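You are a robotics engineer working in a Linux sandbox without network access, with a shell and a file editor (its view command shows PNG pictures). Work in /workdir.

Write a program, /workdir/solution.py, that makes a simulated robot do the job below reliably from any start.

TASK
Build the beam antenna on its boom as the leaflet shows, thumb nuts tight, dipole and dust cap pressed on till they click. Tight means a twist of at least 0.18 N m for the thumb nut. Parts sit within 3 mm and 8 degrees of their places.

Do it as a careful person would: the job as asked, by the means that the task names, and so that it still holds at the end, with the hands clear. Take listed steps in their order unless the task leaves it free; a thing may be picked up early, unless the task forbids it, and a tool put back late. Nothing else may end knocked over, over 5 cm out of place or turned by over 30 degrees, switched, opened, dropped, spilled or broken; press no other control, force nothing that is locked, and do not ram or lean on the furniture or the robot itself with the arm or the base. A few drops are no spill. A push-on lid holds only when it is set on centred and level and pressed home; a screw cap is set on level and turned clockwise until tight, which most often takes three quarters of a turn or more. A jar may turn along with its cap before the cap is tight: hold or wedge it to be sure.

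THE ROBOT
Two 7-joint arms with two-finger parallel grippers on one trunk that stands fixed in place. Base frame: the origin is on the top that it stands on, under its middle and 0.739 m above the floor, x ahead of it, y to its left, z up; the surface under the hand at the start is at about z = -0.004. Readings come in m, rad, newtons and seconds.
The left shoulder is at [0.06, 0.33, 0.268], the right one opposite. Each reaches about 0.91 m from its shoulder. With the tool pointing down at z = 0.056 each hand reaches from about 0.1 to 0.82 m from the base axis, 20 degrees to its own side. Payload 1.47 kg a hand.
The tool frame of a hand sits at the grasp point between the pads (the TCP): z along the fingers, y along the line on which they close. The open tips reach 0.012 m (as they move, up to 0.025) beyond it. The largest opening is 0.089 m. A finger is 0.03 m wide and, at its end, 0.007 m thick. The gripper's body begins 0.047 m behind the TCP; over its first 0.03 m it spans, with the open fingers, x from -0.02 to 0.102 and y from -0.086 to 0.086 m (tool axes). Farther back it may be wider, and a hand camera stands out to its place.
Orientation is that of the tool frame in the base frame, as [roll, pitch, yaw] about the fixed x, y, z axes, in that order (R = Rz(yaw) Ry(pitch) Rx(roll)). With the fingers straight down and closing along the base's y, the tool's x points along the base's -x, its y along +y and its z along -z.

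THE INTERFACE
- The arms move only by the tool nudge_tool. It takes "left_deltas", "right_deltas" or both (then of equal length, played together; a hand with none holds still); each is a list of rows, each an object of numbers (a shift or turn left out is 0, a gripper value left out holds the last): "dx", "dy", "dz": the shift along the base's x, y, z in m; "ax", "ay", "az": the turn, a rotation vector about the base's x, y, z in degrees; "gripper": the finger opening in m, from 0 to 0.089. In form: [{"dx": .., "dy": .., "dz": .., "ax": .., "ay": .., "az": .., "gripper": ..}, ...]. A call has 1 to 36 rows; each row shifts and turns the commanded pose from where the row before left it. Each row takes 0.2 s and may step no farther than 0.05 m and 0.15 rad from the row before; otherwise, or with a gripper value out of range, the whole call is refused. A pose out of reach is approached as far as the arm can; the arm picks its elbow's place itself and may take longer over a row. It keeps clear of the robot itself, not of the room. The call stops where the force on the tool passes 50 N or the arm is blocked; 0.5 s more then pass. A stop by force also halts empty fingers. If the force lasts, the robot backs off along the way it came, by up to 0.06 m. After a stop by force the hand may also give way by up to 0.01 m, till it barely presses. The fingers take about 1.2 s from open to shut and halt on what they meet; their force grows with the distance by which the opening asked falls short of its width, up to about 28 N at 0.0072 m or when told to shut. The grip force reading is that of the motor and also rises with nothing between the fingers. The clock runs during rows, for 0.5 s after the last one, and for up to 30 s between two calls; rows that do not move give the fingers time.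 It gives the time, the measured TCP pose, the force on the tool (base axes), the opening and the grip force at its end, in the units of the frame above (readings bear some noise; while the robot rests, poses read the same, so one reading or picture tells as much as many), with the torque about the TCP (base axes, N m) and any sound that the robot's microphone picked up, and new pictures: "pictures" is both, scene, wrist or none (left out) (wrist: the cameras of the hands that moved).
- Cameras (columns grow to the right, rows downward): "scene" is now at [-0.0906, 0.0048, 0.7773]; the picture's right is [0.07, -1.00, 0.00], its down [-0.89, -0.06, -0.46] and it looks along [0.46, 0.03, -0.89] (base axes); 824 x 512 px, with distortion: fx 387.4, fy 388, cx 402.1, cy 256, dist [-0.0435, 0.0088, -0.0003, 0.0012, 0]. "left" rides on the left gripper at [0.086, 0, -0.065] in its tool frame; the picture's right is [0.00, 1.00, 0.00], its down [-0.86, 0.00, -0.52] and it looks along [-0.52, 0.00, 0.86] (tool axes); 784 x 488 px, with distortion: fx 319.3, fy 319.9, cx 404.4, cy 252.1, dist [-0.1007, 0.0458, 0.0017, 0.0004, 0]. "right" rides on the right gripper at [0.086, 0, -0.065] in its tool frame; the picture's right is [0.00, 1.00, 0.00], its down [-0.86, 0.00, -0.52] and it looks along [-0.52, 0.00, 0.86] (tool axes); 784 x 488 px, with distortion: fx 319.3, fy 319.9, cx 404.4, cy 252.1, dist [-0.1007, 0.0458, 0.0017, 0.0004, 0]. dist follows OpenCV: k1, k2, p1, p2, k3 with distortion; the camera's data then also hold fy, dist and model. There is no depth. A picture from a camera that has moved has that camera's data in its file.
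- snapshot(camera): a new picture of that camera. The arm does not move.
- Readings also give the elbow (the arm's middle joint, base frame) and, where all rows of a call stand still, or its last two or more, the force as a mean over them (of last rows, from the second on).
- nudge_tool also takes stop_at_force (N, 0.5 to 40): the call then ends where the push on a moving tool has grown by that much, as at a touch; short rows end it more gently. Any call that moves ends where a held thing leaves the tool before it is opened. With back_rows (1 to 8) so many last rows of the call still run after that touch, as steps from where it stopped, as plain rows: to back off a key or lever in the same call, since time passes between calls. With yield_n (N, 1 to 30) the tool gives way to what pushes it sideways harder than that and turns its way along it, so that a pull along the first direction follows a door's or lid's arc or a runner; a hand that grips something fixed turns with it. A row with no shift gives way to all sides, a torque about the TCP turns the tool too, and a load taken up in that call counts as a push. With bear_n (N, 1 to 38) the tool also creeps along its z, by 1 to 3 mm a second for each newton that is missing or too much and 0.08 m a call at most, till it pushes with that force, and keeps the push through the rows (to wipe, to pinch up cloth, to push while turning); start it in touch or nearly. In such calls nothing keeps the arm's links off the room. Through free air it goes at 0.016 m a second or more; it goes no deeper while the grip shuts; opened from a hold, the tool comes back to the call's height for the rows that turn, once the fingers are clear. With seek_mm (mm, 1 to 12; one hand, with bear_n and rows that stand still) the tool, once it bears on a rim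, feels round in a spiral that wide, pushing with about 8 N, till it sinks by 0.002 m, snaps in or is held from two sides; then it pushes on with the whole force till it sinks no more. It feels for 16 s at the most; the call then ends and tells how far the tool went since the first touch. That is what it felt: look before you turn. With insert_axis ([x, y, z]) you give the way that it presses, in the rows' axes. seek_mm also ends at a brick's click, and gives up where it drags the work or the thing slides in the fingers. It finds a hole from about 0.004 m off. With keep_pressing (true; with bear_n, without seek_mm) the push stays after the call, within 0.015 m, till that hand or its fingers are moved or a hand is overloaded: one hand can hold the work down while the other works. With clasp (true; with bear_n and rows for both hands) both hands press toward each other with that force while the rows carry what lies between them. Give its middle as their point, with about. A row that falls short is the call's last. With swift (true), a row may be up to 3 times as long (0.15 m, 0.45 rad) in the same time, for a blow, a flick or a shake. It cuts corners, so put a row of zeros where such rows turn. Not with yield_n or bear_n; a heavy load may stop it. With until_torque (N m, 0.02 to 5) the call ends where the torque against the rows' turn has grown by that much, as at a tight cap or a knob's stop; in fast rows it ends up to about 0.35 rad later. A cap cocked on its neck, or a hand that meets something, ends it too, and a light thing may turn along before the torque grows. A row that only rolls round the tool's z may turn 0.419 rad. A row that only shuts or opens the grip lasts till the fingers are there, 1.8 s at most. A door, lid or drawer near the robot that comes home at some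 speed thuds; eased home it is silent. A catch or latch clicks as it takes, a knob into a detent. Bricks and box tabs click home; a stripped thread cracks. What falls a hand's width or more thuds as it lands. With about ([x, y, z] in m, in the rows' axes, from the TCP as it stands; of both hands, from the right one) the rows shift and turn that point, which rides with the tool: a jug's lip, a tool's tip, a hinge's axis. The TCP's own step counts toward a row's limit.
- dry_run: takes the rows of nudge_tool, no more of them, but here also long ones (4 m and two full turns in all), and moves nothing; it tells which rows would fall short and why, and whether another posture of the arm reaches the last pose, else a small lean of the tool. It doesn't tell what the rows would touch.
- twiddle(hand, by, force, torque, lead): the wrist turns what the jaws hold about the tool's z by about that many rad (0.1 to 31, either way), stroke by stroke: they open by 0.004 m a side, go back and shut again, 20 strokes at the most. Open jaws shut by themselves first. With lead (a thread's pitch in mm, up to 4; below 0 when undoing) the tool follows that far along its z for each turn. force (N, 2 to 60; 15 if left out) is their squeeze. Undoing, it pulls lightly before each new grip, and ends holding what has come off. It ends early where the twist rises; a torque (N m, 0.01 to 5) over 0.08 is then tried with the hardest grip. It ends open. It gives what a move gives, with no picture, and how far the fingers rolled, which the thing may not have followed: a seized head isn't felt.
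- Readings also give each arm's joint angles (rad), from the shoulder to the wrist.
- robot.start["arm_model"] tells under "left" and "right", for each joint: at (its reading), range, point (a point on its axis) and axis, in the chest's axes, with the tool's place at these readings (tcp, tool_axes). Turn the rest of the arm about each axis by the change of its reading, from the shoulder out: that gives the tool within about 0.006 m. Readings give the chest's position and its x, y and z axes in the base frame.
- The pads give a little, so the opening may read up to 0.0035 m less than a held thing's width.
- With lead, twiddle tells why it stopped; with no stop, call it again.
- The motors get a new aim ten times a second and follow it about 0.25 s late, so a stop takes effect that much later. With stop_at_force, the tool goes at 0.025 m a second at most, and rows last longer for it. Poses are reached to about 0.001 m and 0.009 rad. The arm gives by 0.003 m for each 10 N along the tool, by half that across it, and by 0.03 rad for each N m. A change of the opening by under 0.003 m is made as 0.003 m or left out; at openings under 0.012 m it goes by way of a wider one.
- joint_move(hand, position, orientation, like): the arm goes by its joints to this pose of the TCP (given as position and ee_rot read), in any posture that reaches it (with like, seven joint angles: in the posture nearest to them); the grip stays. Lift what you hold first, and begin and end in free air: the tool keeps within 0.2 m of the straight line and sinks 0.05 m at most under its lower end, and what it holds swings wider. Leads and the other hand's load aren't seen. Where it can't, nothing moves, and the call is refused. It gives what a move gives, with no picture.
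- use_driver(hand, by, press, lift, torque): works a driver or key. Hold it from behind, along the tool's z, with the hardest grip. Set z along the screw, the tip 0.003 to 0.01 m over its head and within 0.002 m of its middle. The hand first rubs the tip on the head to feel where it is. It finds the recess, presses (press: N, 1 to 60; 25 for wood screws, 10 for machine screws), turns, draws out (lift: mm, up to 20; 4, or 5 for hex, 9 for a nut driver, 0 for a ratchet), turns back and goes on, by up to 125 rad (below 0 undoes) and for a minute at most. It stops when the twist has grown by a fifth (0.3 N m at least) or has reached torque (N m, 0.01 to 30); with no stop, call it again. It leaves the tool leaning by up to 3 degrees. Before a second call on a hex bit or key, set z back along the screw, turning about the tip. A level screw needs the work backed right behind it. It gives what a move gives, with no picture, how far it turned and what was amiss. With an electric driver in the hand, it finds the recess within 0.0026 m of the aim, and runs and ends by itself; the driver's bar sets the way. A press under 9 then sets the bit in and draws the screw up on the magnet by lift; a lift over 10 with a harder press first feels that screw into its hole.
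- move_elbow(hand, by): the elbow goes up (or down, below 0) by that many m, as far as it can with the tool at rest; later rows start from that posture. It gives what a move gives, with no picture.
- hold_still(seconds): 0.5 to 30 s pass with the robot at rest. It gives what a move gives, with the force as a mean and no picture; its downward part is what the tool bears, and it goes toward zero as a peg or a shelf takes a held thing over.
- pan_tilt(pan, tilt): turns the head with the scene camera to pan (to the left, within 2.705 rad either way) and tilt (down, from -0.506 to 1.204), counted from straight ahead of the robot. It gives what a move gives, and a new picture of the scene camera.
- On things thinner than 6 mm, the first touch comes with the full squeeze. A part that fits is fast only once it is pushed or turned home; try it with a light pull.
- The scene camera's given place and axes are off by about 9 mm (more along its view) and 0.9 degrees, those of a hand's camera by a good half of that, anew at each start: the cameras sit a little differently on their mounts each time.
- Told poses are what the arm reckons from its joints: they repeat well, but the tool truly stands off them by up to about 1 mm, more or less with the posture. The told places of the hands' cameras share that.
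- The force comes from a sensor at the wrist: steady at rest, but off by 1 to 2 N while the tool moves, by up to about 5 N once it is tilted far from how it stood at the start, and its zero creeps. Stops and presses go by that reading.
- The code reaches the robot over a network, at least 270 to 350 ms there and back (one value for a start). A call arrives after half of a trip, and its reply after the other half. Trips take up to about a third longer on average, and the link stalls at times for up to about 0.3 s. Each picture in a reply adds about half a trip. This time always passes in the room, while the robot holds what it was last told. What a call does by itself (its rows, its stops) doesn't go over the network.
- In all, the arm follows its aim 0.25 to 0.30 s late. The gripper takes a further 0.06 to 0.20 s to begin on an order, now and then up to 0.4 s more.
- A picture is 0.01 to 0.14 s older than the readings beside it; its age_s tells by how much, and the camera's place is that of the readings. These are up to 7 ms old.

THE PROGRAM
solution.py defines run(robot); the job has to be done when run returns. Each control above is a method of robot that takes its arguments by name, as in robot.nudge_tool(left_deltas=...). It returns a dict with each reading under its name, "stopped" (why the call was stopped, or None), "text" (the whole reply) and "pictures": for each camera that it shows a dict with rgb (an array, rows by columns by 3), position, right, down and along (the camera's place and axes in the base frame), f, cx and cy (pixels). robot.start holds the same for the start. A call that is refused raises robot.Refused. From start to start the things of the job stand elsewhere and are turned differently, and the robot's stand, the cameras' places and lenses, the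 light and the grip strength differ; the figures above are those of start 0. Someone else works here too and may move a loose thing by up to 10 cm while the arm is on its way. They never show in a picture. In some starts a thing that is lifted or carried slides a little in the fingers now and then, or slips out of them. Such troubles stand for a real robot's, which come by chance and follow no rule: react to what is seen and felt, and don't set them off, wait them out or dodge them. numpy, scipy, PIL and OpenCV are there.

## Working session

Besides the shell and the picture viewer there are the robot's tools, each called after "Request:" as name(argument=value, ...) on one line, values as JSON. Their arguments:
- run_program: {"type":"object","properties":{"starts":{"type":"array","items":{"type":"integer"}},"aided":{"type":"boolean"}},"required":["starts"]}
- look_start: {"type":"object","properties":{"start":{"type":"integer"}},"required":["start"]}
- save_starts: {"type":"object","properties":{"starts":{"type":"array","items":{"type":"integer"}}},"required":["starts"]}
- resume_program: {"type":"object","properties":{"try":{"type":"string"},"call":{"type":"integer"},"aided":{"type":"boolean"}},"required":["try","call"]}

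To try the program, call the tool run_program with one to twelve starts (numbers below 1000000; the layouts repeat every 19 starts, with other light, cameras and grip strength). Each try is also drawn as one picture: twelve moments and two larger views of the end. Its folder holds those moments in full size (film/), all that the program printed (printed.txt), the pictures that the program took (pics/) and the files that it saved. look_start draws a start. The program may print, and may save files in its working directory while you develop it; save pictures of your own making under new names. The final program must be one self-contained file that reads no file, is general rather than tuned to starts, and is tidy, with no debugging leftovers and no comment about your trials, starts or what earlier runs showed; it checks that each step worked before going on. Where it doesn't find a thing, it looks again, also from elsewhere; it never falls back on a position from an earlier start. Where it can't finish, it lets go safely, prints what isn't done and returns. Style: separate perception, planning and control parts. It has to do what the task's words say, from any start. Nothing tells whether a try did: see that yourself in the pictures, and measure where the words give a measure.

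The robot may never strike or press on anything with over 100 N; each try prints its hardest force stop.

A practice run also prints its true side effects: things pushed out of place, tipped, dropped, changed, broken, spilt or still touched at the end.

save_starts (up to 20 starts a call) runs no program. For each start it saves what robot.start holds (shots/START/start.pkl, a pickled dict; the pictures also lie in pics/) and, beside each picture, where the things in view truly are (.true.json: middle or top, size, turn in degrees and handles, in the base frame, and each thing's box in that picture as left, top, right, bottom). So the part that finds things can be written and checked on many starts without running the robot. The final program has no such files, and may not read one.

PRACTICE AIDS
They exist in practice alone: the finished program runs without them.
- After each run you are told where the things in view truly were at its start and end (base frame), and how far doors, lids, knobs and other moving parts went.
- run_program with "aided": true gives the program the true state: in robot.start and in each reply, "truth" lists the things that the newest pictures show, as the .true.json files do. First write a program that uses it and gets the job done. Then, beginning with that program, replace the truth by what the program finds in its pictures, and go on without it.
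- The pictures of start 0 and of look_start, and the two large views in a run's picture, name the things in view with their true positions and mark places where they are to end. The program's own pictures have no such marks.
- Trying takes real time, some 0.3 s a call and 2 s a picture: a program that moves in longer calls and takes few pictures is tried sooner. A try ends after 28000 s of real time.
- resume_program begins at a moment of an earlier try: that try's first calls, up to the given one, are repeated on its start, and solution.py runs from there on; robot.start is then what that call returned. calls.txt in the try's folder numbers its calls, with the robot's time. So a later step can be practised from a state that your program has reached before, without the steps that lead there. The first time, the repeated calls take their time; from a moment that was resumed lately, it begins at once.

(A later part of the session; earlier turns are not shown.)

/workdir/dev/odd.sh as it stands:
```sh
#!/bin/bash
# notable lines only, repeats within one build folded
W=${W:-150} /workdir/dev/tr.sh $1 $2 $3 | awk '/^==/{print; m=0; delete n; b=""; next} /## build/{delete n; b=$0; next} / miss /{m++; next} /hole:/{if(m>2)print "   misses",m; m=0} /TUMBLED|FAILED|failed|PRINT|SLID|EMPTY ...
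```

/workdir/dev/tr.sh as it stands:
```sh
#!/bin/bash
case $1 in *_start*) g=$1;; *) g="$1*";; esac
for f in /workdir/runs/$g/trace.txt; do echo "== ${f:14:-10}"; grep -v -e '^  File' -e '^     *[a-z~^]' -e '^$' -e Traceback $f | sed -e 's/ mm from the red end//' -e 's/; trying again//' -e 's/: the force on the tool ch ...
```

Request:
run_program(starts=[40,42,43,44,45,47,48,49,50,51,52,53], aided=true)

```text
start 40: the program ran to its end; ended at 2161 s after 947 calls; force stops 0; side effects: none; picture: runs/022_start40/film.png
truly, at the start (base frame, m): element saddle middle [0.604, -0.207, 0.004], turned 28.0 degrees; red element middle [0.494, 0.492, 0.015], turned -83.0 degrees; element saddle middle [0.434, 0.028, 0.004], turned 93.0 degrees; gold element middle [0.484, 0.568, 0.015], turned -83.0 degrees; element saddle middle [0.281, -0.107, 0.012], turned -34.0 degrees; green element middle [0.498, 0.455, 0.015], turned -83.0 degrees; element saddle middle [0.519, -0.151, 0.004], turned -20.0 degrees; blue element middle [0.489, 0.53, 0.015], turned -83.0 degrees; thumb nut middle [0.196, 0.038, 0.0], turned -91.0 degrees; thumb nut middle [0.265, -0.297, 0.002], turned -161.0 degrees; thumb nut middle [0.385, -0.15, 0.008], turned 68.0 degrees; thumb nut middle [0.115, -0.261, 0.0], turned -2.0 degrees; loop dipole middle [0.504, 0.409, 0.023], turned -83.0 degrees; dust cap middle [0.175, -0.126, 0.0], turned -124.0 degrees; antenna boom middle [0.345, 0.134, 0.041], turned -94.0 degrees; antenna leaflet middle [0.583, 0.13, 0.126], turned -94.0 degrees
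truly, at the end (base frame, m): element saddle middle [0.333, -0.028, 0.067], turned 86.0 degrees; red element middle [0.359, 0.297, 0.077], turned -94.0 degrees; element saddle middle [0.346, 0.141, 0.067], turned 86.0 degrees; gold element middle [0.346, 0.142, 0.077], turned -94.0 degrees; element saddle middle [0.358, 0.297, 0.067], turned -93.0 degrees; green element middle [0.34, 0.057, 0.077], turned -94.0 degrees; element saddle middle [0.34, 0.057, 0.067], turned 86.0 degrees; blue element middle [0.333, -0.028, 0.077], turned -94.0 degrees; thumb nut middle [0.358, 0.296, 0.088], turned -5.0 degrees; thumb nut middle [0.346, 0.141, 0.088], turned -165.0 degrees; thumb nut middle [0.34, 0.057, 0.088], turned 99.0 degrees; thumb nut middle [0.333, -0.028, 0.088], turned 9.0 degrees; loop dipole middle [0.352, 0.221, 0.088], turned -95.0 degrees; dust cap middle [0.352, 0.221, 0.105], turned -168.0 degrees; steward radio middle [0.286, -0.593, 0.071], turned -92.0 degrees; steward radio middle [0.176, -0.585, 0.071], turned -96.0 degrees

start 42: the program ran to its end; ended at 2247 s after 919 calls; force stops 1, the hardest at 50 N; side effects: none; picture: runs/022_start42/film.png
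truly, at the start (base frame, m): element saddle middle [0.247, -0.347, 0.01], turned 56.0 degrees; red element middle [0.291, 0.347, 0.021], turned -52.0 degrees; element saddle middle [0.579, -0.42, 0.01], turned -136.0 degrees; gold element middle [0.244, 0.406, 0.021], turned -52.0 degrees; element saddle middle [0.492, -0.307, 0.018], turned -161.0 degrees; green element middle [0.314, 0.317, 0.021], turned -52.0 degrees; element saddle middle [0.188, -0.189, 0.01], turned -23.0 degrees; blue element middle [0.267, 0.377, 0.021], turned -52.0 degrees; thumb nut middle [0.216, -0.247, 0.006], turned -173.0 degrees; thumb nut middle [0.29, -0.442, 0.006], turned 136.0 degrees; thumb nut middle [0.386, -0.213, 0.014], turned -104.0 degrees; thumb nut middle [0.221, -0.03, 0.006], turned 99.0 degrees; loop dipole middle [0.322, 0.235, 0.02], turned -24.0 degrees; dust cap middle [0.443, -0.301, 0.015], turned 82.0 degrees; antenna boom middle [0.375, 0.024, 0.047], turned -81.0 degrees; antenna leaflet middle [0.583, 0.081, 0.132], turned -77.0 degrees
truly, at the end (base frame, m): element saddle middle [0.351, 0.184, 0.073], turned 99.0 degrees; red element middle [0.35, 0.184, 0.083], turned -80.0 degrees; element saddle middle [0.387, -0.052, 0.073], turned -81.0 degrees; gold element middle [0.375, 0.032, 0.083], turned -81.0 degrees; element saddle middle [0.375, 0.032, 0.073], turned -81.0 degrees; green element middle [0.388, -0.052, 0.083], turned -82.0 degrees; element saddle middle [0.4, -0.136, 0.073], turned -81.0 degrees; blue element middle [0.401, -0.136, 0.083], turned 98.0 degrees; thumb nut middle [0.35, 0.185, 0.094], turned 138.0 degrees; thumb nut middle [0.387, -0.052, 0.094], turned 163.0 degrees; thumb nut middle [0.4, -0.136, 0.094], turned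 -104.0 degrees; thumb nut middle [0.374, 0.032, 0.094], turned 52.0 degrees; loop dipole middle [0.322, 0.235, 0.02], turned -25.0 degrees; dust cap middle [0.443, -0.301, 0.015], turned 82.0 degrees; pink channel crystal middle [0.276, 0.548, 0.025], turned -81.0 degrees; purple channel crystal middle [0.267, 0.607, 0.025], turned -81.0 degrees

start 43: the program ran to its end; ended at 1302 s after 755 calls; force stops 1, the hardest at 110 N; side effects: none; picture: runs/022_start43/film.png
truly, at the start (base frame, m): element saddle middle [0.598, -0.318, 0.004], turned 146.0 degrees; red element middle [0.365, 0.316, 0.016], turned -95.0 degrees; element saddle middle [0.453, -0.108, 0.004], turned -47.0 degrees; gold element middle [0.371, 0.391, 0.016], turned -95.0 degrees; element saddle middle [0.396, -0.563, 0.004], turned -16.0 degrees; green element middle [0.362, 0.278, 0.016], turned -95.0 degrees; element saddle middle [0.344, -0.286, 0.012], turned -131.0 degrees; blue element middle [0.368, 0.353, 0.016], turned -95.0 degrees; thumb nut middle [0.488, -0.3, 0.001], turned -178.0 degrees; thumb nut middle [0.272, -0.452, 0.004], turned 34.0 degrees; thumb nut middle [0.259, -0.359, 0.009], turned 36.0 degrees; thumb nut middle [0.435, -0.178, 0.001], turned -121.0 degrees; loop dipole middle [0.384, 0.442, 0.009], turned 81.0 degrees; dust cap middle [0.193, -0.371, 0.009], turned -107.0 degrees; antenna boom middle [0.362, -0.026, 0.042], turned -99.0 degrees; antenna leaflet middle [0.613, -0.062, 0.126], turned -99.0 degrees
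truly, at the end (base frame, m): element saddle middle [0.337, -0.187, 0.067], turned -99.0 degrees; red element middle [0.32, 0.286, 0.016], turned -89.0 degrees; element saddle middle [0.35, -0.102, 0.067], turned -99.0 degrees; gold element middle [0.311, 0.365, 0.009], turned -131.0 degrees; element saddle middle [0.363, -0.018, 0.067], turned 82.0 degrees; green element middle [0.332, 0.255, 0.016], turned -74.0 degrees; element saddle middle [0.386, 0.134, 0.067], turned -98.0 degrees; blue element middle [0.305, 0.31, 0.016], turned -99.0 degrees; thumb nut middle [0.488, -0.3, 0.001], turned -178.0 degrees; thumb nut middle [0.272, -0.452, 0.004], turned 34.0 degrees; thumb nut middle [0.259, -0.359, 0.009], turned 36.0 degrees; thumb nut middle [0.377, -0.151, 0.001], turned -1.0 degrees; loop dipole middle [0.375, 0.462, 0.009], turned 105.0 degrees; dust cap middle [0.193, -0.371, 0.009], turned -107.0 degrees; steward radio middle [0.249, -0.747, 0.072], turned -97.0 degrees; plan key middle [0.373, 0.513, 0.025], turned -99.0 degrees

start 44: the program ran to its end; ended at 2285 s after 999 calls; force stops 0; side effects: none; picture: runs/022_start44/film.png
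truly, at the start (base frame, m): element saddle middle [0.086, -0.207, 0.007], turned 131.0 degrees; red element middle [0.304, 0.491, 0.018], turned -52.0 degrees; element saddle middle [0.143, 0.088, 0.007], turned -154.0 degrees; gold element middle [0.257, 0.551, 0.018], turned -52.0 degrees; element saddle middle [0.503, -0.207, 0.007], turned -166.0 degrees; green element middle [0.327, 0.461, 0.018], turned -52.0 degrees; element saddle middle [0.262, -0.142, 0.011], turned 98.0 degrees; blue element middle [0.28, 0.521, 0.018], turned -52.0 degrees; thumb nut middle [0.426, 0.124, 0.003], turned -73.0 degrees; thumb nut middle [0.356, -0.24, 0.011], turned -88.0 degrees; thumb nut middle [0.153, -0.056, 0.003], turned 36.0 degrees; thumb nut middle [0.234, -0.393, 0.003], turned -146.0 degrees; loop dipole middle [0.355, 0.424, 0.027], turned -52.0 degrees; dust cap middle [0.375, -0.184, 0.012], turned -157.0 degrees; plan key middle [0.235, 0.672, 0.027], turned -89.0 degrees; white link plug middle [0.234, 0.732, 0.019], turned -89.0 degrees
truly, at the end (base frame, m): element saddle middle [0.317, 0.148, 0.07], turned 91.0 degrees; red element middle [0.312, 0.304, 0.08], turned -88.0 degrees; element saddle middle [0.313, 0.303, 0.07], turned -89.0 degrees; gold element middle [0.316, 0.149, 0.08], turned -89.0 degrees; element saddle middle [0.32, -0.021, 0.07], turned -89.0 degrees; green element middle [0.318, 0.064, 0.08], turned -90.0 degrees; element saddle middle [0.318, 0.064, 0.07], turned 91.0 degrees; blue element middle [0.319, -0.021, 0.08], turned -90.0 degrees; thumb nut middle [0.316, 0.148, 0.091], turned -117.0 degrees; thumb nut middle [0.313, 0.303, 0.091], turned 16.0 degrees; thumb nut middle [0.32, -0.022, 0.091], turned 1.0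 degrees; thumb nut middle [0.318, 0.063, 0.091], turned 171.0 degrees; loop dipole middle [0.315, 0.228, 0.091], turned -89.0 degrees; dust cap middle [0.315, 0.228, 0.108], turned -65.0 degrees; steward radio middle [0.219, -0.591, 0.075], turned -91.0 degrees; steward radio middle [0.33, -0.589, 0.075], turned -87.0 degrees

start 45: the program ran to its end; ended at 2431 s after 1097 calls; force stops 0; side effects: none; picture: runs/022_start45/film.png
truly, at the start (base frame, m): element saddle middle [0.112, -0.059, 0.011], turned -101.0 degrees; red element middle [0.481, 0.357, 0.022], turned -117.0 degrees; element saddle middle [0.41, -0.419, 0.019], turned -163.0 degrees; gold element middle [0.515, 0.425, 0.022], turned -117.0 degrees; element saddle middle [0.258, -0.508, 0.011], turned 138.0 degrees; green element middle [0.464, 0.323, 0.022], turned -117.0 degrees; element saddle middle [0.451, -0.08, 0.011], turned 161.0 degrees; blue element middle [0.498, 0.391, 0.022], turned -117.0 degrees; thumb nut middle [0.061, -0.217, 0.007], turned -20.0 degrees; thumb nut middle [0.426, -0.175, 0.007], turned -57.0 degrees; thumb nut middle [0.425, -0.49, 0.007], turned 62.0 degrees; thumb nut middle [0.266, -0.241, 0.015], turned -119.0 degrees; loop dipole middle [0.444, 0.282, 0.03], turned -117.0 degrees; dust cap middle [0.11, -0.262, 0.007], turned -126.0 degrees; element rest middle [0.477, 0.349, 0.01], turned -117.0 degrees; antenna boom middle [0.351, 0.008, 0.048], turned -97.0 degrees
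truly, at the end (base frame, m): element saddle middle [0.371, 0.17, 0.074], turned -97.0 degrees; red element middle [0.371, 0.17, 0.084], turned -98.0 degrees; element saddle middle [0.329, -0.152, 0.074], turned -98.0 degrees; gold element middle [0.352, 0.016, 0.084], turned -98.0 degrees; element saddle middle [0.341, -0.068, 0.074], turned -98.0 degrees; green element middle [0.34, -0.068, 0.084], turned 82.0 degrees; element saddle middle [0.352, 0.017, 0.074], turned -97.0 degrees; blue element middle [0.33, -0.153, 0.084], turned -98.0 degrees; thumb nut middle [0.371, 0.17, 0.095], turned 20.0 degrees; thumb nut middle [0.352, 0.016, 0.095], turned -33.0 degrees; thumb nut middle [0.33, -0.152, 0.095], turned 128.0 degrees; thumb nut middle [0.341, -0.068, 0.095], turned -77.0 degrees; loop dipole middle [0.362, 0.095, 0.095], turned 83.0 degrees; dust cap middle [0.11, -0.262, 0.007], turned -126.0 degrees; parts board middle [0.328, -0.324, 0.004], turned -97.0 degrees; steward radio middle [0.254, -0.715, 0.078], turned -95.0 degrees

start 47: the program ran to its end; ended at 1875 s after 755 calls; force stops 0; side effects: none; picture: runs/022_start47/film.png
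truly, at the start (base frame, m): element saddle middle [0.385, -0.336, 0.013], turned -63.0 degrees; red element middle [0.324, 0.329, 0.016], turned -64.0 degrees; element saddle middle [0.489, -0.224, 0.005], turned -33.0 degrees; gold element middle [0.291, 0.397, 0.016], turned -64.0 degrees; element saddle middle [0.424, -0.429, 0.008], turned 130.0 degrees; green element middle [0.341, 0.295, 0.016], turned -64.0 degrees; element saddle middle [0.438, -0.335, 0.013], turned 143.0 degrees; blue element middle [0.307, 0.363, 0.016], turned -64.0 degrees; thumb nut middle [0.151, -0.15, 0.001], turned -45.0 degrees; thumb nut middle [0.606, -0.266, 0.001], turned -108.0 degrees; thumb nut middle [0.423, -0.546, 0.001], turned -13.0 degrees; thumb nut middle [0.372, -0.493, 0.001], turned -39.0 degrees; loop dipole middle [0.198, 0.104, 0.009], turned 14.0 degrees; dust cap middle [0.456, -0.149, 0.001], turned 152.0 degrees; antenna leaflet middle [0.575, 0.035, 0.127], turned -85.0 degrees; parts board middle [0.356, -0.332, -0.002], turned -83.0 degrees
truly, at the end (base frame, m): element saddle middle [0.325, 0.15, 0.068], turned -83.0 degrees; red element middle [0.326, 0.15, 0.078], turned -83.0 degrees; element saddle middle [0.351, -0.089, 0.068], turned 97.0 degrees; gold element middle [0.342, -0.005, 0.078], turned -85.0 degrees; element saddle middle [0.359, -0.173, 0.068], turned -80.0 degrees; green element middle [0.351, -0.088, 0.078], turned -83.0 degrees; element saddle middle [0.342, -0.005, 0.068], turned -84.0 degrees; blue element middle [0.36, -0.173, 0.078], turned -78.0 degrees; thumb nut middle [0.325, 0.15, 0.089], turned 21.0 degrees; thumb nut middle [0.36, -0.174, 0.089], turned -61.0 degrees; thumb nut middle [0.351, -0.089, 0.089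], turned 106.0 degrees; thumb nut middle [0.342, -0.004, 0.089], turned 54.0 degrees; loop dipole middle [0.333, 0.075, 0.089], turned -84.0 degrees; dust cap middle [0.333, 0.075, 0.106], turned 151.0 degrees; pink channel crystal middle [0.269, 0.516, 0.02], turned -84.0 degrees; squelch knob middle [0.316, 0.581, 0.021], turned -84.0 degrees

start 48: the program ran to its end; ended at 715 s after 434 calls; force stops 0; side effects: beam element3 is still touched; picture: runs/022_start48/film.png
truly, at the start (base frame, m): element saddle middle [0.4, -0.111, 0.01], turned -161.0 degrees; red element middle [0.164, 0.17, 0.021], turned -63.0 degrees; element saddle middle [0.5, -0.512, 0.014], turned 84.0 degrees; gold element middle [0.13, 0.237, 0.021], turned -63.0 degrees; element saddle middle [0.572, -0.375, 0.01], turned 53.0 degrees; green element middle [0.182, 0.136, 0.021], turned -63.0 degrees; element saddle middle [0.386, -0.445, 0.018], turned -101.0 degrees; blue element middle [0.147, 0.203, 0.021], turned -63.0 degrees; thumb nut middle [0.218, -0.276, 0.006], turned 87.0 degrees; thumb nut middle [0.315, -0.453, 0.014], turned 64.0 degrees; thumb nut middle [0.252, -0.528, 0.006], turned 133.0 degrees; loop dipole middle [0.202, 0.095, 0.03], turned -63.0 degrees; dust cap middle [0.43, -0.284, 0.007], turned 35.0 degrees; antenna leaflet middle [0.555, -0.123, 0.132], turned -86.0 degrees; antenna boom middle [0.315, -0.169, 0.047], turned -84.0 degrees; parts board middle [0.382, -0.478, 0.003], turned -83.0 degrees
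truly, at the end (base frame, m): element saddle middle [0.314, -0.161, 0.073], turned -84.0 degrees; red element middle [0.297, -0.007, 0.083], turned -84.0 degrees; element saddle middle [0.323, -0.246, 0.073], turned 96.0 degrees; gold element middle [0.315, -0.162, 0.083], turned -84.0 degrees; element saddle middle [0.333, -0.33, 0.073], turned 96.0 degrees; green element middle [0.323, -0.246, 0.083], turned -84.0 degrees; element saddle middle [0.298, -0.007, 0.073], turned -84.0 degrees; blue element middle [0.235, 0.552, 0.29], turned -22.0 degrees; thumb nut middle [0.218, -0.276, 0.006], turned 87.0 degrees; thumb nut middle [0.315, -0.453, 0.014], turned 64.0 degrees; thumb nut middle [0.23, -0.446, 0.006], turned 85.0 degrees; thumb nut middle [0.252, -0.528, 0.006], turned 133.0 degrees; loop dipole middle [0.202, 0.095, 0.03], turned -63.0 degrees; dust cap middle [0.43, -0.284, 0.007], turned 35.0 degrees; blade fuse middle [0.274, 0.544, 0.023], turned -84.0 degrees; blade fuse middle [0.28, 0.484, 0.023], turned -84.0 degrees

start 49: the program ran to its end; ended at 1800 s after 750 calls; force stops 0; side effects: none; picture: runs/022_start49/film.png
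truly, at the start (base frame, m): element saddle middle [0.268, -0.238, 0.008], turned 2.0 degrees; red element middle [0.394, 0.289, 0.019], turned -61.0 degrees; element saddle middle [0.36, -0.589, 0.008], turned 37.0 degrees; gold element middle [0.356, 0.355, 0.019], turned -61.0 degrees; element saddle middle [0.213, -0.467, 0.008], turned -67.0 degrees; green element middle [0.412, 0.256, 0.019], turned -61.0 degrees; element saddle middle [0.191, -0.365, 0.008], turned 170.0 degrees; blue element middle [0.375, 0.322, 0.019], turned -61.0 degrees; thumb nut middle [0.468, -0.532, 0.004], turned -25.0 degrees; thumb nut middle [0.152, -0.173, 0.004], turned 156.0 degrees; thumb nut middle [0.456, -0.311, 0.012], turned 133.0 degrees; thumb nut middle [0.537, -0.362, 0.004], turned -32.0 degrees; loop dipole middle [0.435, 0.216, 0.028], turned -61.0 degrees; dust cap middle [0.266, -0.556, 0.005], turned -153.0 degrees; antenna boom middle [0.358, -0.072, 0.045], turned -88.0 degrees; antenna leaflet middle [0.611, -0.059, 0.13], turned -88.0 degrees
truly, at the end (base frame, m): element saddle middle [0.361, -0.149, 0.071], turned 92.0 degrees; red element middle [0.352, 0.091, 0.081], turned -88.0 degrees; element saddle middle [0.364, -0.234, 0.071], turned 92.0 degrees; gold element middle [0.358, -0.064, 0.081], turned -88.0 degrees; element saddle middle [0.357, -0.064, 0.071], turned -88.0 degrees; green element middle [0.361, -0.149, 0.081], turned -88.0 degrees; element saddle middle [0.351, 0.091, 0.071], turned -88.0 degrees; blue element middle [0.364, -0.234, 0.081], turned -88.0 degrees; thumb nut middle [0.36, -0.149, 0.092], turned 19.0 degrees; thumb nut middle [0.351, 0.09, 0.092], turned 179.0 degrees; thumb nut middle [0.357, -0.064, 0.092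], turned 171.0 degrees; thumb nut middle [0.364, -0.234, 0.092], turned 1.0 degrees; loop dipole middle [0.354, 0.016, 0.092], turned -88.0 degrees; dust cap middle [0.354, 0.016, 0.109], turned 38.0 degrees; white link plug middle [0.264, 0.517, 0.02], turned -88.0 degrees; brown channel crystal middle [0.314, 0.579, 0.023], turned -88.0 degrees

start 50: the program ran to its end; ended at 1863 s after 799 calls; force stops 0; side effects: none; picture: runs/022_start50/film.png
truly, at the start (base frame, m): element saddle middle [0.257, -0.188, 0.008], turned -48.0 degrees; red element middle [0.291, 0.397, 0.02], turned -58.0 degrees; element saddle middle [0.64, -0.147, 0.008], turned 30.0 degrees; gold element middle [0.251, 0.462, 0.02], turned -58.0 degrees; element saddle middle [0.24, -0.048, 0.008], turned -7.0 degrees; green element middle [0.311, 0.365, 0.02], turned -58.0 degrees; element saddle middle [0.358, -0.487, 0.008], turned -32.0 degrees; blue element middle [0.271, 0.429, 0.02], turned -58.0 degrees; thumb nut middle [0.306, -0.348, 0.005], turned -175.0 degrees; thumb nut middle [0.238, -0.131, 0.005], turned 62.0 degrees; thumb nut middle [0.493, -0.068, 0.005], turned -101.0 degrees; thumb nut middle [0.454, -0.408, 0.005], turned 38.0 degrees; loop dipole middle [0.335, 0.325, 0.028], turned -58.0 degrees; dust cap middle [0.475, -0.451, 0.005], turned 16.0 degrees; antenna boom middle [0.377, 0.03, 0.046], turned -85.0 degrees; parts board middle [0.428, -0.299, 0.002], turned -85.0 degrees
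truly, at the end (base frame, m): element saddle middle [0.376, 0.038, 0.071], turned -85.0 degrees; red element middle [0.363, 0.193, 0.082], turned -85.0 degrees; element saddle middle [0.384, -0.047, 0.071], turned 95.0 degrees; gold element middle [0.376, 0.038, 0.082], turned -85.0 degrees; element saddle middle [0.362, 0.193, 0.071], turned -84.0 degrees; green element middle [0.384, -0.047, 0.082], turned -85.0 degrees; element saddle middle [0.392, -0.132, 0.071], turned 95.0 degrees; blue element middle [0.391, -0.132, 0.082], turned -85.0 degrees; thumb nut middle [0.384, -0.047, 0.093], turned 134.0 degrees; thumb nut middle [0.362, 0.192, 0.093], turned -8.0 degrees; thumb nut middle [0.376, 0.038, 0.093], turned -102.0 degrees; thumb nut middle [0.391, -0.131, 0.093], turned 81.0 degrees; loop dipole middle [0.369, 0.118, 0.092], turned -85.0 degrees; dust cap middle [0.347, -0.096, 0.005], turned 176.0 degrees; plan key middle [0.258, 0.554, 0.029], turned -85.0 degrees; steward radio middle [0.223, -0.716, 0.076], turned -82.0 degrees

start 51: the program ran to its end; ended at 1854 s after 801 calls; force stops 1, the hardest at 50 N; side effects: none; picture: runs/022_start51/film.png
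truly, at the start (base frame, m): element saddle middle [0.547, -0.252, 0.01], turned -168.0 degrees; red element middle [0.445, 0.477, 0.022], turned -98.0 degrees; element saddle middle [0.199, -0.214, 0.01], turned -161.0 degrees; gold element middle [0.455, 0.552, 0.022], turned -98.0 degrees; element saddle middle [0.218, 0.062, 0.01], turned -15.0 degrees; green element middle [0.44, 0.439, 0.022], turned -98.0 degrees; element saddle middle [0.291, -0.365, 0.01], turned -5.0 degrees; blue element middle [0.45, 0.515, 0.022], turned -98.0 degrees; thumb nut middle [0.422, 0.112, 0.007], turned 4.0 degrees; thumb nut middle [0.36, -0.393, 0.007], turned -175.0 degrees; thumb nut middle [0.504, -0.17, 0.007], turned -88.0 degrees; thumb nut middle [0.608, -0.301, 0.007], turned -156.0 degrees; loop dipole middle [0.434, 0.394, 0.03], turned -98.0 degrees; dust cap middle [0.195, -0.162, 0.007], turned 171.0 degrees; parts board middle [0.36, -0.212, 0.004], turned -87.0 degrees; antenna boom middle [0.324, 0.12, 0.048], turned -87.0 degrees
truly, at the end (base frame, m): element saddle middle [0.331, -0.043, 0.073], turned -87.0 degrees; red element middle [0.317, 0.283, 0.083], turned 93.0 degrees; element saddle middle [0.327, 0.042, 0.073], turned -88.0 degrees; gold element middle [0.324, 0.127, 0.083], turned 94.0 degrees; element saddle middle [0.317, 0.283, 0.073], turned 92.0 degrees; green element middle [0.328, 0.042, 0.083], turned 92.0 degrees; element saddle middle [0.324, 0.127, 0.073], turned 93.0 degrees; blue element middle [0.332, -0.043, 0.083], turned 92.0 degrees; thumb nut middle [0.317, 0.282, 0.094], turned 43.0 degrees; thumb nut middle [0.327, 0.042, 0.094], turned -70.0 degrees; thumb nut middle [0.324, 0.127, 0.094], turned -26.0 degrees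; thumb nut middle [0.331, -0.043, 0.094], turned -162.0 degrees; loop dipole middle [0.32, 0.207, 0.094], turned -87.0 degrees; dust cap middle [0.32, 0.207, 0.111], turned -141.0 degrees; steward radio middle [0.245, -0.615, 0.078], turned -89.0 degrees; steward radio middle [0.355, -0.609, 0.078], turned -85.0 degrees

start 52: the program ran to its end; ended at 473 s after 303 calls; force stops 0; side effects: beam element1 is still touched; picture: runs/022_start52/film.png
truly, at the start (base frame, m): element saddle middle [0.48, -0.299, 0.001], turned -65.0 degrees; red element middle [0.267, 0.26, 0.013], turned -88.0 degrees; element saddle middle [0.192, -0.233, 0.001], turned 102.0 degrees; gold element middle [0.264, 0.336, 0.013], turned -88.0 degrees; element saddle middle [0.162, -0.408, 0.001], turned 115.0 degrees; green element middle [0.269, 0.222, 0.013], turned -88.0 degrees; element saddle middle [0.5, -0.512, 0.005], turned -99.0 degrees; blue element middle [0.266, 0.298, 0.013], turned -88.0 degrees; thumb nut middle [0.575, -0.365, -0.002], turned -178.0 degrees; thumb nut middle [0.474, -0.243, -0.002], turned -38.0 degrees; thumb nut middle [0.174, -0.338, -0.002], turned 54.0 degrees; loop dipole middle [0.271, 0.176, 0.021], turned -88.0 degrees; dust cap middle [0.393, -0.524, 0.006], turned 79.0 degrees; antenna leaflet middle [0.63, -0.102, 0.123], turned -90.0 degrees; antenna boom middle [0.376, -0.106, 0.039], turned -90.0 degrees; parts board middle [0.399, -0.438, -0.005], turned -90.0 degrees
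truly, at the end (base frame, m): element saddle middle [0.376, -0.098, 0.064], turned 91.0 degrees; red element middle [0.375, 0.057, 0.075], turned -90.0 degrees; element saddle middle [0.375, 0.057, 0.064], turned 90.0 degrees; gold element middle [0.233, 0.55, 0.291], turned -38.0 degrees; element saddle middle [0.377, -0.184, 0.064], turned 91.0 degrees; green element middle [0.269, 0.222, 0.013], turned -88.0 degrees; element saddle middle [0.377, -0.269, 0.064], turned -89.0 degrees; blue element middle [0.266, 0.298, 0.013], turned -88.0 degrees; thumb nut middle [0.575, -0.365, -0.002], turned -178.0 degrees; thumb nut middle [0.474, -0.243, -0.002], turned -38.0 degrees; thumb nut middle [0.107, -0.438, -0.002], turned -54.0 degrees; thumb nut middle [0.174, -0.338, -0.002], turned 54.0 degrees; loop dipole middle [0.271, 0.176, 0.021], turned -88.0 degrees; dust cap middle [0.393, -0.524, 0.006], turned 79.0 degrees; orange link plug middle [0.301, 0.546, 0.014], turned -90.0 degrees; black link plug middle [0.301, 0.606, 0.014], turned -90.0 degrees

start 53: the program ran to its end; ended at 2091 s after 888 calls; force stops 0; side effects: none; picture: runs/022_start53/film.png
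truly, at the start (base frame, m): element saddle middle [0.204, -0.338, 0.003], turned -52.0 degrees; red element middle [0.272, 0.303, 0.014], turned -64.0 degrees; element saddle middle [0.484, -0.454, 0.006], turned 65.0 degrees; gold element middle [0.24, 0.371, 0.014], turned -64.0 degrees; green element middle [0.289, 0.269, 0.014], turned -64.0 degrees; element saddle middle [0.523, -0.321, 0.003], turned 19.0 degrees; blue element middle [0.256, 0.337, 0.014], turned -64.0 degrees; thumb nut middle [0.452, -0.115, -0.001], turned 71.0 degrees; thumb nut middle [0.278, -0.288, 0.007], turned -14.0 degrees; thumb nut middle [0.18, -0.011, -0.001], turned -22.0 degrees; loop dipole middle [0.309, 0.227, 0.022], turned -64.0 degrees; dust cap middle [0.119, -0.14, -0.001], turned -135.0 degrees; antenna leaflet middle [0.574, 0.022, 0.125], turned -86.0 degrees; parts board middle [0.381, -0.359, -0.004], turned -85.0 degrees; antenna boom middle [0.335, -0.029, 0.04], turned -85.0 degrees; element rest middle [0.276, 0.295, 0.002], turned -64.0 degrees
truly, at the end (base frame, m): element saddle middle [0.321, 0.133, 0.066], turned 94.0 degrees; red element middle [0.321, 0.133, 0.076], turned -86.0 degrees; element saddle middle [0.348, -0.191, 0.066], turned 95.0 degrees; gold element middle [0.334, -0.022, 0.076], turned -86.0 degrees; element saddle middle [0.341, -0.107, 0.066], turned 95.0 degrees; green element middle [0.34, -0.106, 0.076], turned -86.0 degrees; element saddle middle [0.334, -0.022, 0.066], turned 94.0 degrees; blue element middle [0.347, -0.191, 0.076], turned 95.0 degrees; thumb nut middle [0.334, -0.022, 0.087], turned 81.0 degrees; thumb nut middle [0.341, -0.106, 0.087], turned 120.0 degrees; thumb nut middle [0.348, -0.191, 0.087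], turned -42.0 degrees; thumb nut middle [0.322, 0.133, 0.087], turned -42.0 degrees; loop dipole middle [0.328, 0.058, 0.087], turned -86.0 degrees; dust cap middle [0.328, 0.058, 0.104], turned -121.0 degrees; plan key middle [0.223, 0.496, 0.023], turned -85.0 degrees; purple channel crystal middle [0.271, 0.56, 0.018], turned -85.0 degrees
```

```bash
cd /workdir; for s in 42 43 45; do W=170 dev/odd.sh 022_start$s; done
```

```text
== 022_start42
 99 160 ## build saddle 186
124 205 inspect SLID [ 3. -1.7 0. ] sup 0.57 open 23.9 err [-2.4 -1. 2.1] yaw -81.0 tilt 0
   misses 15
328 536 ## build gold element 186
350 576 ## put_down left
364 606 PRINT no grip on the gold element is in reach
403 667 ## build green element 271
442 731 > {} z108.7 F [0.5, 0.3, -0.2] stops so far: 1, the hardest at 50 N | stopped in row 1 (left hand): the force on the tool passed its limit at 50 N (the readings a
445 734 ## build blue element 356
465 769 ## put_down left
490 818 > {'stop_at_force': 8} z61.9 F [-0.2, 0.3, 0.0] stops so far: 1, the hardest at 50 N | stopped in row 8 (left hand): the held thing left the tool
494 824 PRINT the blue element slipped out of the fingers
761 1880 ## build dipole 106
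769 1898 identify dipole [322.2 234.6 20.5 | -117.7 90.0 151.3] 0.68 err [ 0.2 -0.4 0.5] yaw -25.0 tilt 90
778 1922 identify dipole [322.9 234.5 20.7 | 105.2 90.0 14.4] 0.68 err [ 0.9 -0.5 0.7] yaw -25.0 tilt 90
783 1934 > {'stop_at_force': 4} z47.8 F [2.2, 0.2, 0.7] stops so far: 1, the hardest at 50 N | stopped in row 10 (right hand) TOUCH
785 1938 PRINT the fingers met something beside the dipole
795 1962 PRINT no grip on the dipole is in reach
816 2006 > {'stop_at_force': 4} z47.6 F [1.5, 0.2, 0.4] stops so far: 1, the hardest at 50 N | stopped in row 10 (right hand) TOUCH
818 2009 PRINT the fingers met something beside the dipole
828 2034 PRINT no grip on the dipole is in reach
916 2240 PRINT Stopped: the fingers met something beside the dipole.
919 2247 PRINT Not done: dipole 106, dust cap 106 mm from the red end
919 2247 END cpu 131
== 022_start43
185 290 ## build saddle 356
208 328 EMPTY saddle [386.3 81.4 3.4 | 0.0 -0.1 171.2]
231 380 PRINT the right arm has no clear way
233 389 PRINT the right arm has no clear way
233 389 ## put_down right
241 403 ## near_seat right saddle 356 mm from
272 461 EMPTY saddle [223.5 4.6 6.3 | 0.1 0.0 81.2]
337 579 > joint_move {} z196.7 F [-1.5, 0.3, 3.2] stops so far: 1, the hardest at 110 N | stopped (left hand): the force on the tool passed its limit at 110 N (the readin
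338 580 PRINT the left arm stopped: stopped (left hand): the force on the tool passed its limit at 110 N (the readings are from after the stop)
340 582 ## near_seat right saddle 356 mm from
390 665 ## build red element 31
406 690 EMPTY red element [323.3 319.5 17.4 | -0.1 -0.0 -96.8]
472 800 EMPTY red element [259.7 283.6 17.4 | -0.1 -0.0 -92.8]
473 803 PRINT no loose red element was found
540 917 PRINT no loose red element was found
753 1296 PRINT Stopped: no loose red element was found.
755 1302 PRINT Not done: red element 31, gold element 186 mm from the red end, green element 271 mm from the red end, blue element 356 mm from the red end, thumb nut 31 m
755 1302 END cpu 102
== 022_start45
 99 160 ## build saddle 186
128 208 inspect SLID [ 3.9 -4.5 -0. ] sup 0.54 open 24.1 err [-3.9 0.6 4.2] yaw -98.0 tilt 0
178 294 PRINT the saddle 186 does not find its mate
182 298 inspect SLID [ 2.5 -2.5 -0. ] sup 0.52 open 24.1 err [-6.6 0.9 6. ] yaw -98.0 tilt 0
236 391 PRINT the saddle 186 does not find its mate
236 391 ## put_down right
244 404 ## near_seat right saddle 186 mm from
   misses 40
290 474 ## build saddle 271
315 518 inspect SLID [-1. 3.2 0. ] sup 0.71 open 24.1 err [ 1.1 0.2 -1.7] yaw -98.0 tilt 0
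332 542 ## build saddle 356
358 586 inspect SLID [-0.8 6.1 0. ] sup 0.80 open 24.1 err [ 1. -0.3 -1.5] yaw -98.0 tilt 1
413 673 ## build gold element 186
430 703 > {'stop_at_force': 8} z68.6 F [-0.1, 0.3, 0.1] stopped in row 5 (left hand): the held thing left the tool
434 708 PRINT the gold element slipped out of the fingers
557 906 ## build thumb nut 31
588 962 PRINT the thumb nut has shifted in the fingers
592 966 inspect SLID [-3.4 3.9 0. ] sup 0.36 open 25.9 err [ 3. -2.9 -1.7] yaw 26.0 tilt 0
   misses 11
672 1097 PRINT the thumb nut 31 does not show on its stud
687 1184 PRINT the thumb nut 31 does not show on its stud
700 1285 ## near_seat right thumb nut 31 mm fr
885 2051 ## build dipole 106
911 2099 inspect SLID [ 0. 5.3 -0.1] sup 0.56 open 29.9 err [-0.2 0.2 1.1] yaw 83.0 tilt 1
944 2148 ## build dust cap 106
980 2214 PRINT the fingers missed the dust cap
1017 2280 PRINT the fingers missed the dust cap
1093 2418 PRINT the left arm has no clear way
1094 2421 PRINT the left arm has no clear way
1097 2431 PRINT Stopped: the left arm has no clear way.
1097 2431 PRINT Not done: dust cap 106
1097 2431 END cpu 113
```

```bash
cd /workdir && for s in 48 50 52; do W=170 dev/odd.sh 022_start$s; done
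```

```text
== 022_start48
280 450 ## build gold element 186
307 493 inspect SLID [-4.8 6. -0.2] sup 0.58 open 12.0 err [-6.2 -2.8 -0.9] yaw -63.0 tilt 0
307 493 ## put_down left
406 660 ## build blue element 356
427 699 ## put_down left
428 701 PRINT there is no place to lay the blue element down
428 701 ## put_down left
429 703 PRINT there is no place to lay the blue element down
432 709 PRINT Stopped: there is no place to lay the blue element down.
434 715 PRINT Not done: blue element 356, thumb nut 31 mm from the red end, thumb nut 186 mm from the red end, thumb nut 271 mm from the red end, thumb nut 356 mm from th
434 715 END cpu 44
== 022_start50
140 217 ## build saddle 271
169 267 inspect SLID [-0.7 4.3 0. ] sup 0.82 open 24.0 err [ 0.2 -0.2 0.1] yaw 95.0 tilt 0
185 290 ## build saddle 356
209 328 inspect SLID [0.7 4.7 0. ] sup 0.78 open 24.0 err [ 0. -0.2 0.4] yaw 95.0 tilt 0
675 1644 ## build dust cap 106
697 1683 > joint_move {} z163.0 F [-3.8, 3.5, 0.2] stopped (right hand): the held thing left the tool
699 1686 PRINT the right arm stopped: stopped (right hand): the held thing left the tool
701 1688 ## near_seat right dust cap 106 mm fr
717 1716 EMPTY dust cap [405.1 81.4 7.8 | 0.0 0.0 0.0]
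729 1738 identify dust cap [347.5 -95.3 6.0 | 180.0 0.0 -175.7] 0.90 err [0.5 0.7 1. ] yaw 176.0 tilt 180
731 1744 PRINT no grip on the dust cap is in reach
733 1746 ## near_seat right dust cap 106 mm fr
746 1768 identify dust cap [347.1 -95.1 6.5 | 180.0 -0.0 -177.5] 0.87 err [0.1 0.9 1.5] yaw 176.0 tilt 180
748 1774 PRINT no grip on the dust cap is in reach
797 1858 PRINT Stopped: no grip on the dust cap is in reach.
799 1863 PRINT Not done: dust cap 106
799 1863 END cpu 69
== 022_start52
276 424 ## build gold element 186
297 461 inspect SLID [ 2.5 -3.8 0.1] sup 0.86 open 12.0 err [2.9 0.3 2.6] yaw -88.0 tilt 0
297 461 ## put_down left
298 463 PRINT there is no place to lay the gold element down
298 463 ## put_down left
299 465 PRINT there is no place to lay the gold element down
302 471 PRINT Stopped: there is no place to lay the gold element down.
303 473 PRINT Not done: gold element 186, green element 271 mm from the red end, blue element 356 mm from the red end, thumb nut 31 mm from the red end, thumb nut 186 mm 
303 473 END cpu 29
```

```bash
cd /workdir && W=200 dev/tr.sh 022_start43 185 410; cd dev; python calls.py 022_start43 325 341; cat calls.py
```

```text
== 022_start43
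185 290 on_seat -0.6 err [-1.3 -0.7 -0.4] yaw -99.0 tilt 0
185 290 ## build saddle 356
204 322 identify saddle [388.6 80.5 -26.5 | 90.0 -0.0 179.8] 0.12 err [ 2.6 -53.5 -93.5] yaw -98.0 tilt 0
208 328 EMPTY saddle [386.3 81.4 3.4 | 0.0 -0.1 171.2]
217 348 identify saddle [598.4 -317.1 3.1 | -0.0 0.0 -34.2] 0.84 err [ 0.4 0.9 -0.9] yaw 146.0 tilt 0
217 348 take right grip(w24 lean15 c2.9) slant 15 spare 16
229 371 inspect [-0. -0. -0.] sup 0.72 open 24.2 err [-0.4 0.8 -0.4] yaw 146.0 tilt 0
231 380 PRINT the right arm has no clear way
233 389 PRINT the right arm has no clear way
233 389 ## put_down right
237 399 > {'stop_at_force': 3} z29.3 F [-0.3, 0.4, 0.8] stopped in row 7 (right hand) TOUCH
241 403 on_seat None err [-14.3 -84.7 0.2] yaw -99.0 tilt 0
241 403 ## near_seat right saddle 356 mm from
263 444 identify saddle [67.6 -3.1 -4.8 | 90.0 0.0 -168.4] 0.10 err [-156.4 -7.1 -8.8] yaw -99.0 tilt 0
267 452 identify saddle [64.5 -1.5 -10.8 | -18.7 90.0 -107.5] 0.13 err [-159.5 -5.5 -14.8] yaw -99.0 tilt 0
272 461 identify saddle [61.8 3.0 -13.5 | 90.0 -0.0 7.1] 0.11 err [-162.2 -1. -17.5] yaw -99.0 tilt 0
272 461 EMPTY saddle [223.5 4.6 6.3 | 0.1 0.0 81.2]
280 475 identify saddle [59.8 0.6 -11.7 | 27.4 4.3 95.2] 0.17 err [-164.2 -3.4 -15.7] yaw -99.0 tilt 0
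284 483 identify saddle [62.8 2.1 -12.4 | 90.0 0.0 -176.0] 0.11 err [-161.2 -1.9 -16.4] yaw -99.0 tilt 0
288 490 identify saddle [63.4 0.1 -5.1 | 13.5 -2.6 -169.1] 0.14 err [-160.6 -3.9 -9.1] yaw -99.0 tilt 0
292 497 identify saddle [61.9 8.6 -6.1 | 14.2 -0.8 -162.6] 0.16 err [-162.1 4.6 -10.1] yaw -99.0 tilt 0
295 503 identify saddle [62.2 -0.5 -13.1 | 90.0 0.0 1.6] 0.12 err [-161.8 -4.5 -17.1] yaw -99.0 tilt 0
295 503 EMPTY saddle [72.0 13.5 3.4 | 0.0 -0.1 171.2]
309 525 identify saddle [346.7 -143.1 5.5 | -174.6 -8.5 -100.6] 0.22 err [ -3.3 -41.1 -61.5] yaw -99.0 tilt 0
316 536 identify saddle [350.1 -151.0 7.2 | -106.8 90.0 -26.0] 0.15 err [ 0.1 -49. -59.8] yaw -99.0 tilt 0
316 536 EMPTY saddle [357.7 -95.9 3.4 | 0.0 -0.1 171.2]
325 554 identify saddle [413.7 465.1 4.9 | -180.0 -0.0 -99.5] 0.45 err [ 27.7 331.1 -62.1] yaw -98.0 tilt 0
328 561 identify saddle [422.7 463.4 24.4 | 90.0 0.0 -99.5] 0.34 err [ 36.7 329.4 -42.6] yaw -98.0 tilt 0
331 566 identify saddle [426.8 469.9 4.0 | 179.2 90.0 81.3] 0.22 err [ 40.8 335.9 -63. ] yaw -98.0 tilt 0
337 579 > joint_move {} z196.7 F [-1.5, 0.3, 3.2] stops so far: 1, the hardest at 110 N | stopped (left hand): the force on the tool passed its limit at 110 N (the readings are from after the stop)
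338 580 PRINT the left arm stopped: stopped (left hand): the force on the tool passed its limit at 110 N (the readings are from after the stop)
340 582 on_seat None err [-14.3 -84.7 0.2] yaw -99.0 tilt 0
340 582 ## near_seat right saddle 356 mm from
355 611 identify saddle [224.8 3.6 4.0 | -0.0 -0.0 -98.8] 0.86 err [ 0.8 -0.4 -0. ] yaw -99.0 tilt 0
355 611 take left grip(w24 lean0 c0.5) slant 0 spare 16
367 632 inspect [0.1 0. 0. ] sup 0.80 open 24.2 err [ 0.6 -0.2 -0.4] yaw -99.0 tilt 0
372 639 inspect [-0. -0. 0.] sup 0.82 open 24.2 err [ 0.8 0. -0.3] yaw -99.0 tilt 0
381 653 hole: part [-0.5 -0.5 20.4] seen [-0.6 0.4 -0. ] cam [ 0. 1. -0.] F [-0.3 -0.2 0.1]
390 665 on_seat -0.1 err [ 0.3 -0.4 0.4] yaw -99.0 tilt 0
390 665 ## build red element 31
400 682 identify red element [224.6 282.9 15.0 | 0.0 0.0 -88.5] 0.34 err [-95.4 -3.1 -1. ] yaw -89.0 tilt 0
406 690 EMPTY red element [323.3 319.5 17.4 | -0.1 -0.0 -96.8]
325 snapshot
326 joint  | [407.5 470.3  81.1] F [0.2, 0.9, 0.8] o88.9  
327 hold_still
328 snapshot
329 joint  | [412.4 461.2  80. ] F [-0.9, 0.4, 0.5] o88.9  
330 hold_still
331 snapshot
332 joint  | [334.7 451.8 180.6] F [-0.4, 0.1, 0.3] o88.9  
333 joint  | [435.1 452.5  80.5] F [-0.2, 0.5, 0.4] o88.9  
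334 hold_still
335 snapshot
336 joint  | [384.7 388.9 283.5] F [-0.1, 0.6, 0.4] o88.9  
337 joint  | [433.6 386.7 196.7] F [-1.5, 0.3, 3.2] o88.9 stopped (left hand): the force 
338 hold_still
339 hold_still
340 snapshot
341 joint  | [232.3 547.2 312.4] F [-0.6, -0.1, 0.7] o88.9  
import sys
from replay import *
n,a,b=sys.argv[1],int(sys.argv[2]),int(sys.argv[3]); L=load(n)
for i in range(a,b+1):
    name,A,r=L[i]
    if isinstance(r,str): print(i,name,r[:80]); continue
    h=A.get('hand') or ('left' if 'left_deltas' in A else 'right' if 'right_deltas' in A else None)
    if h is None: print(i,name); continue
    d=A.get(h+'_deltas',[]); s={k:sum(x.get(k,0) for x in d) for k in('dx','dy','dz','ax','ay','az','gripper')}
    s=' '.join('%s%.1f'%(k[:2],v*(1 if k[0]=='a' else 1000)) for k,v in s.items() if abs(v)>1e-9)
    print(i,name[:5],s,'|',(np.array(r[h+'_position'])*1000).round(1),'F',r.get(h+'_mean force',r[h+'_force']),'o%.1f'%(r[h+'_opening']*1000),(r.get('stopped') or '')[:30],r.get('heard') or '')
```

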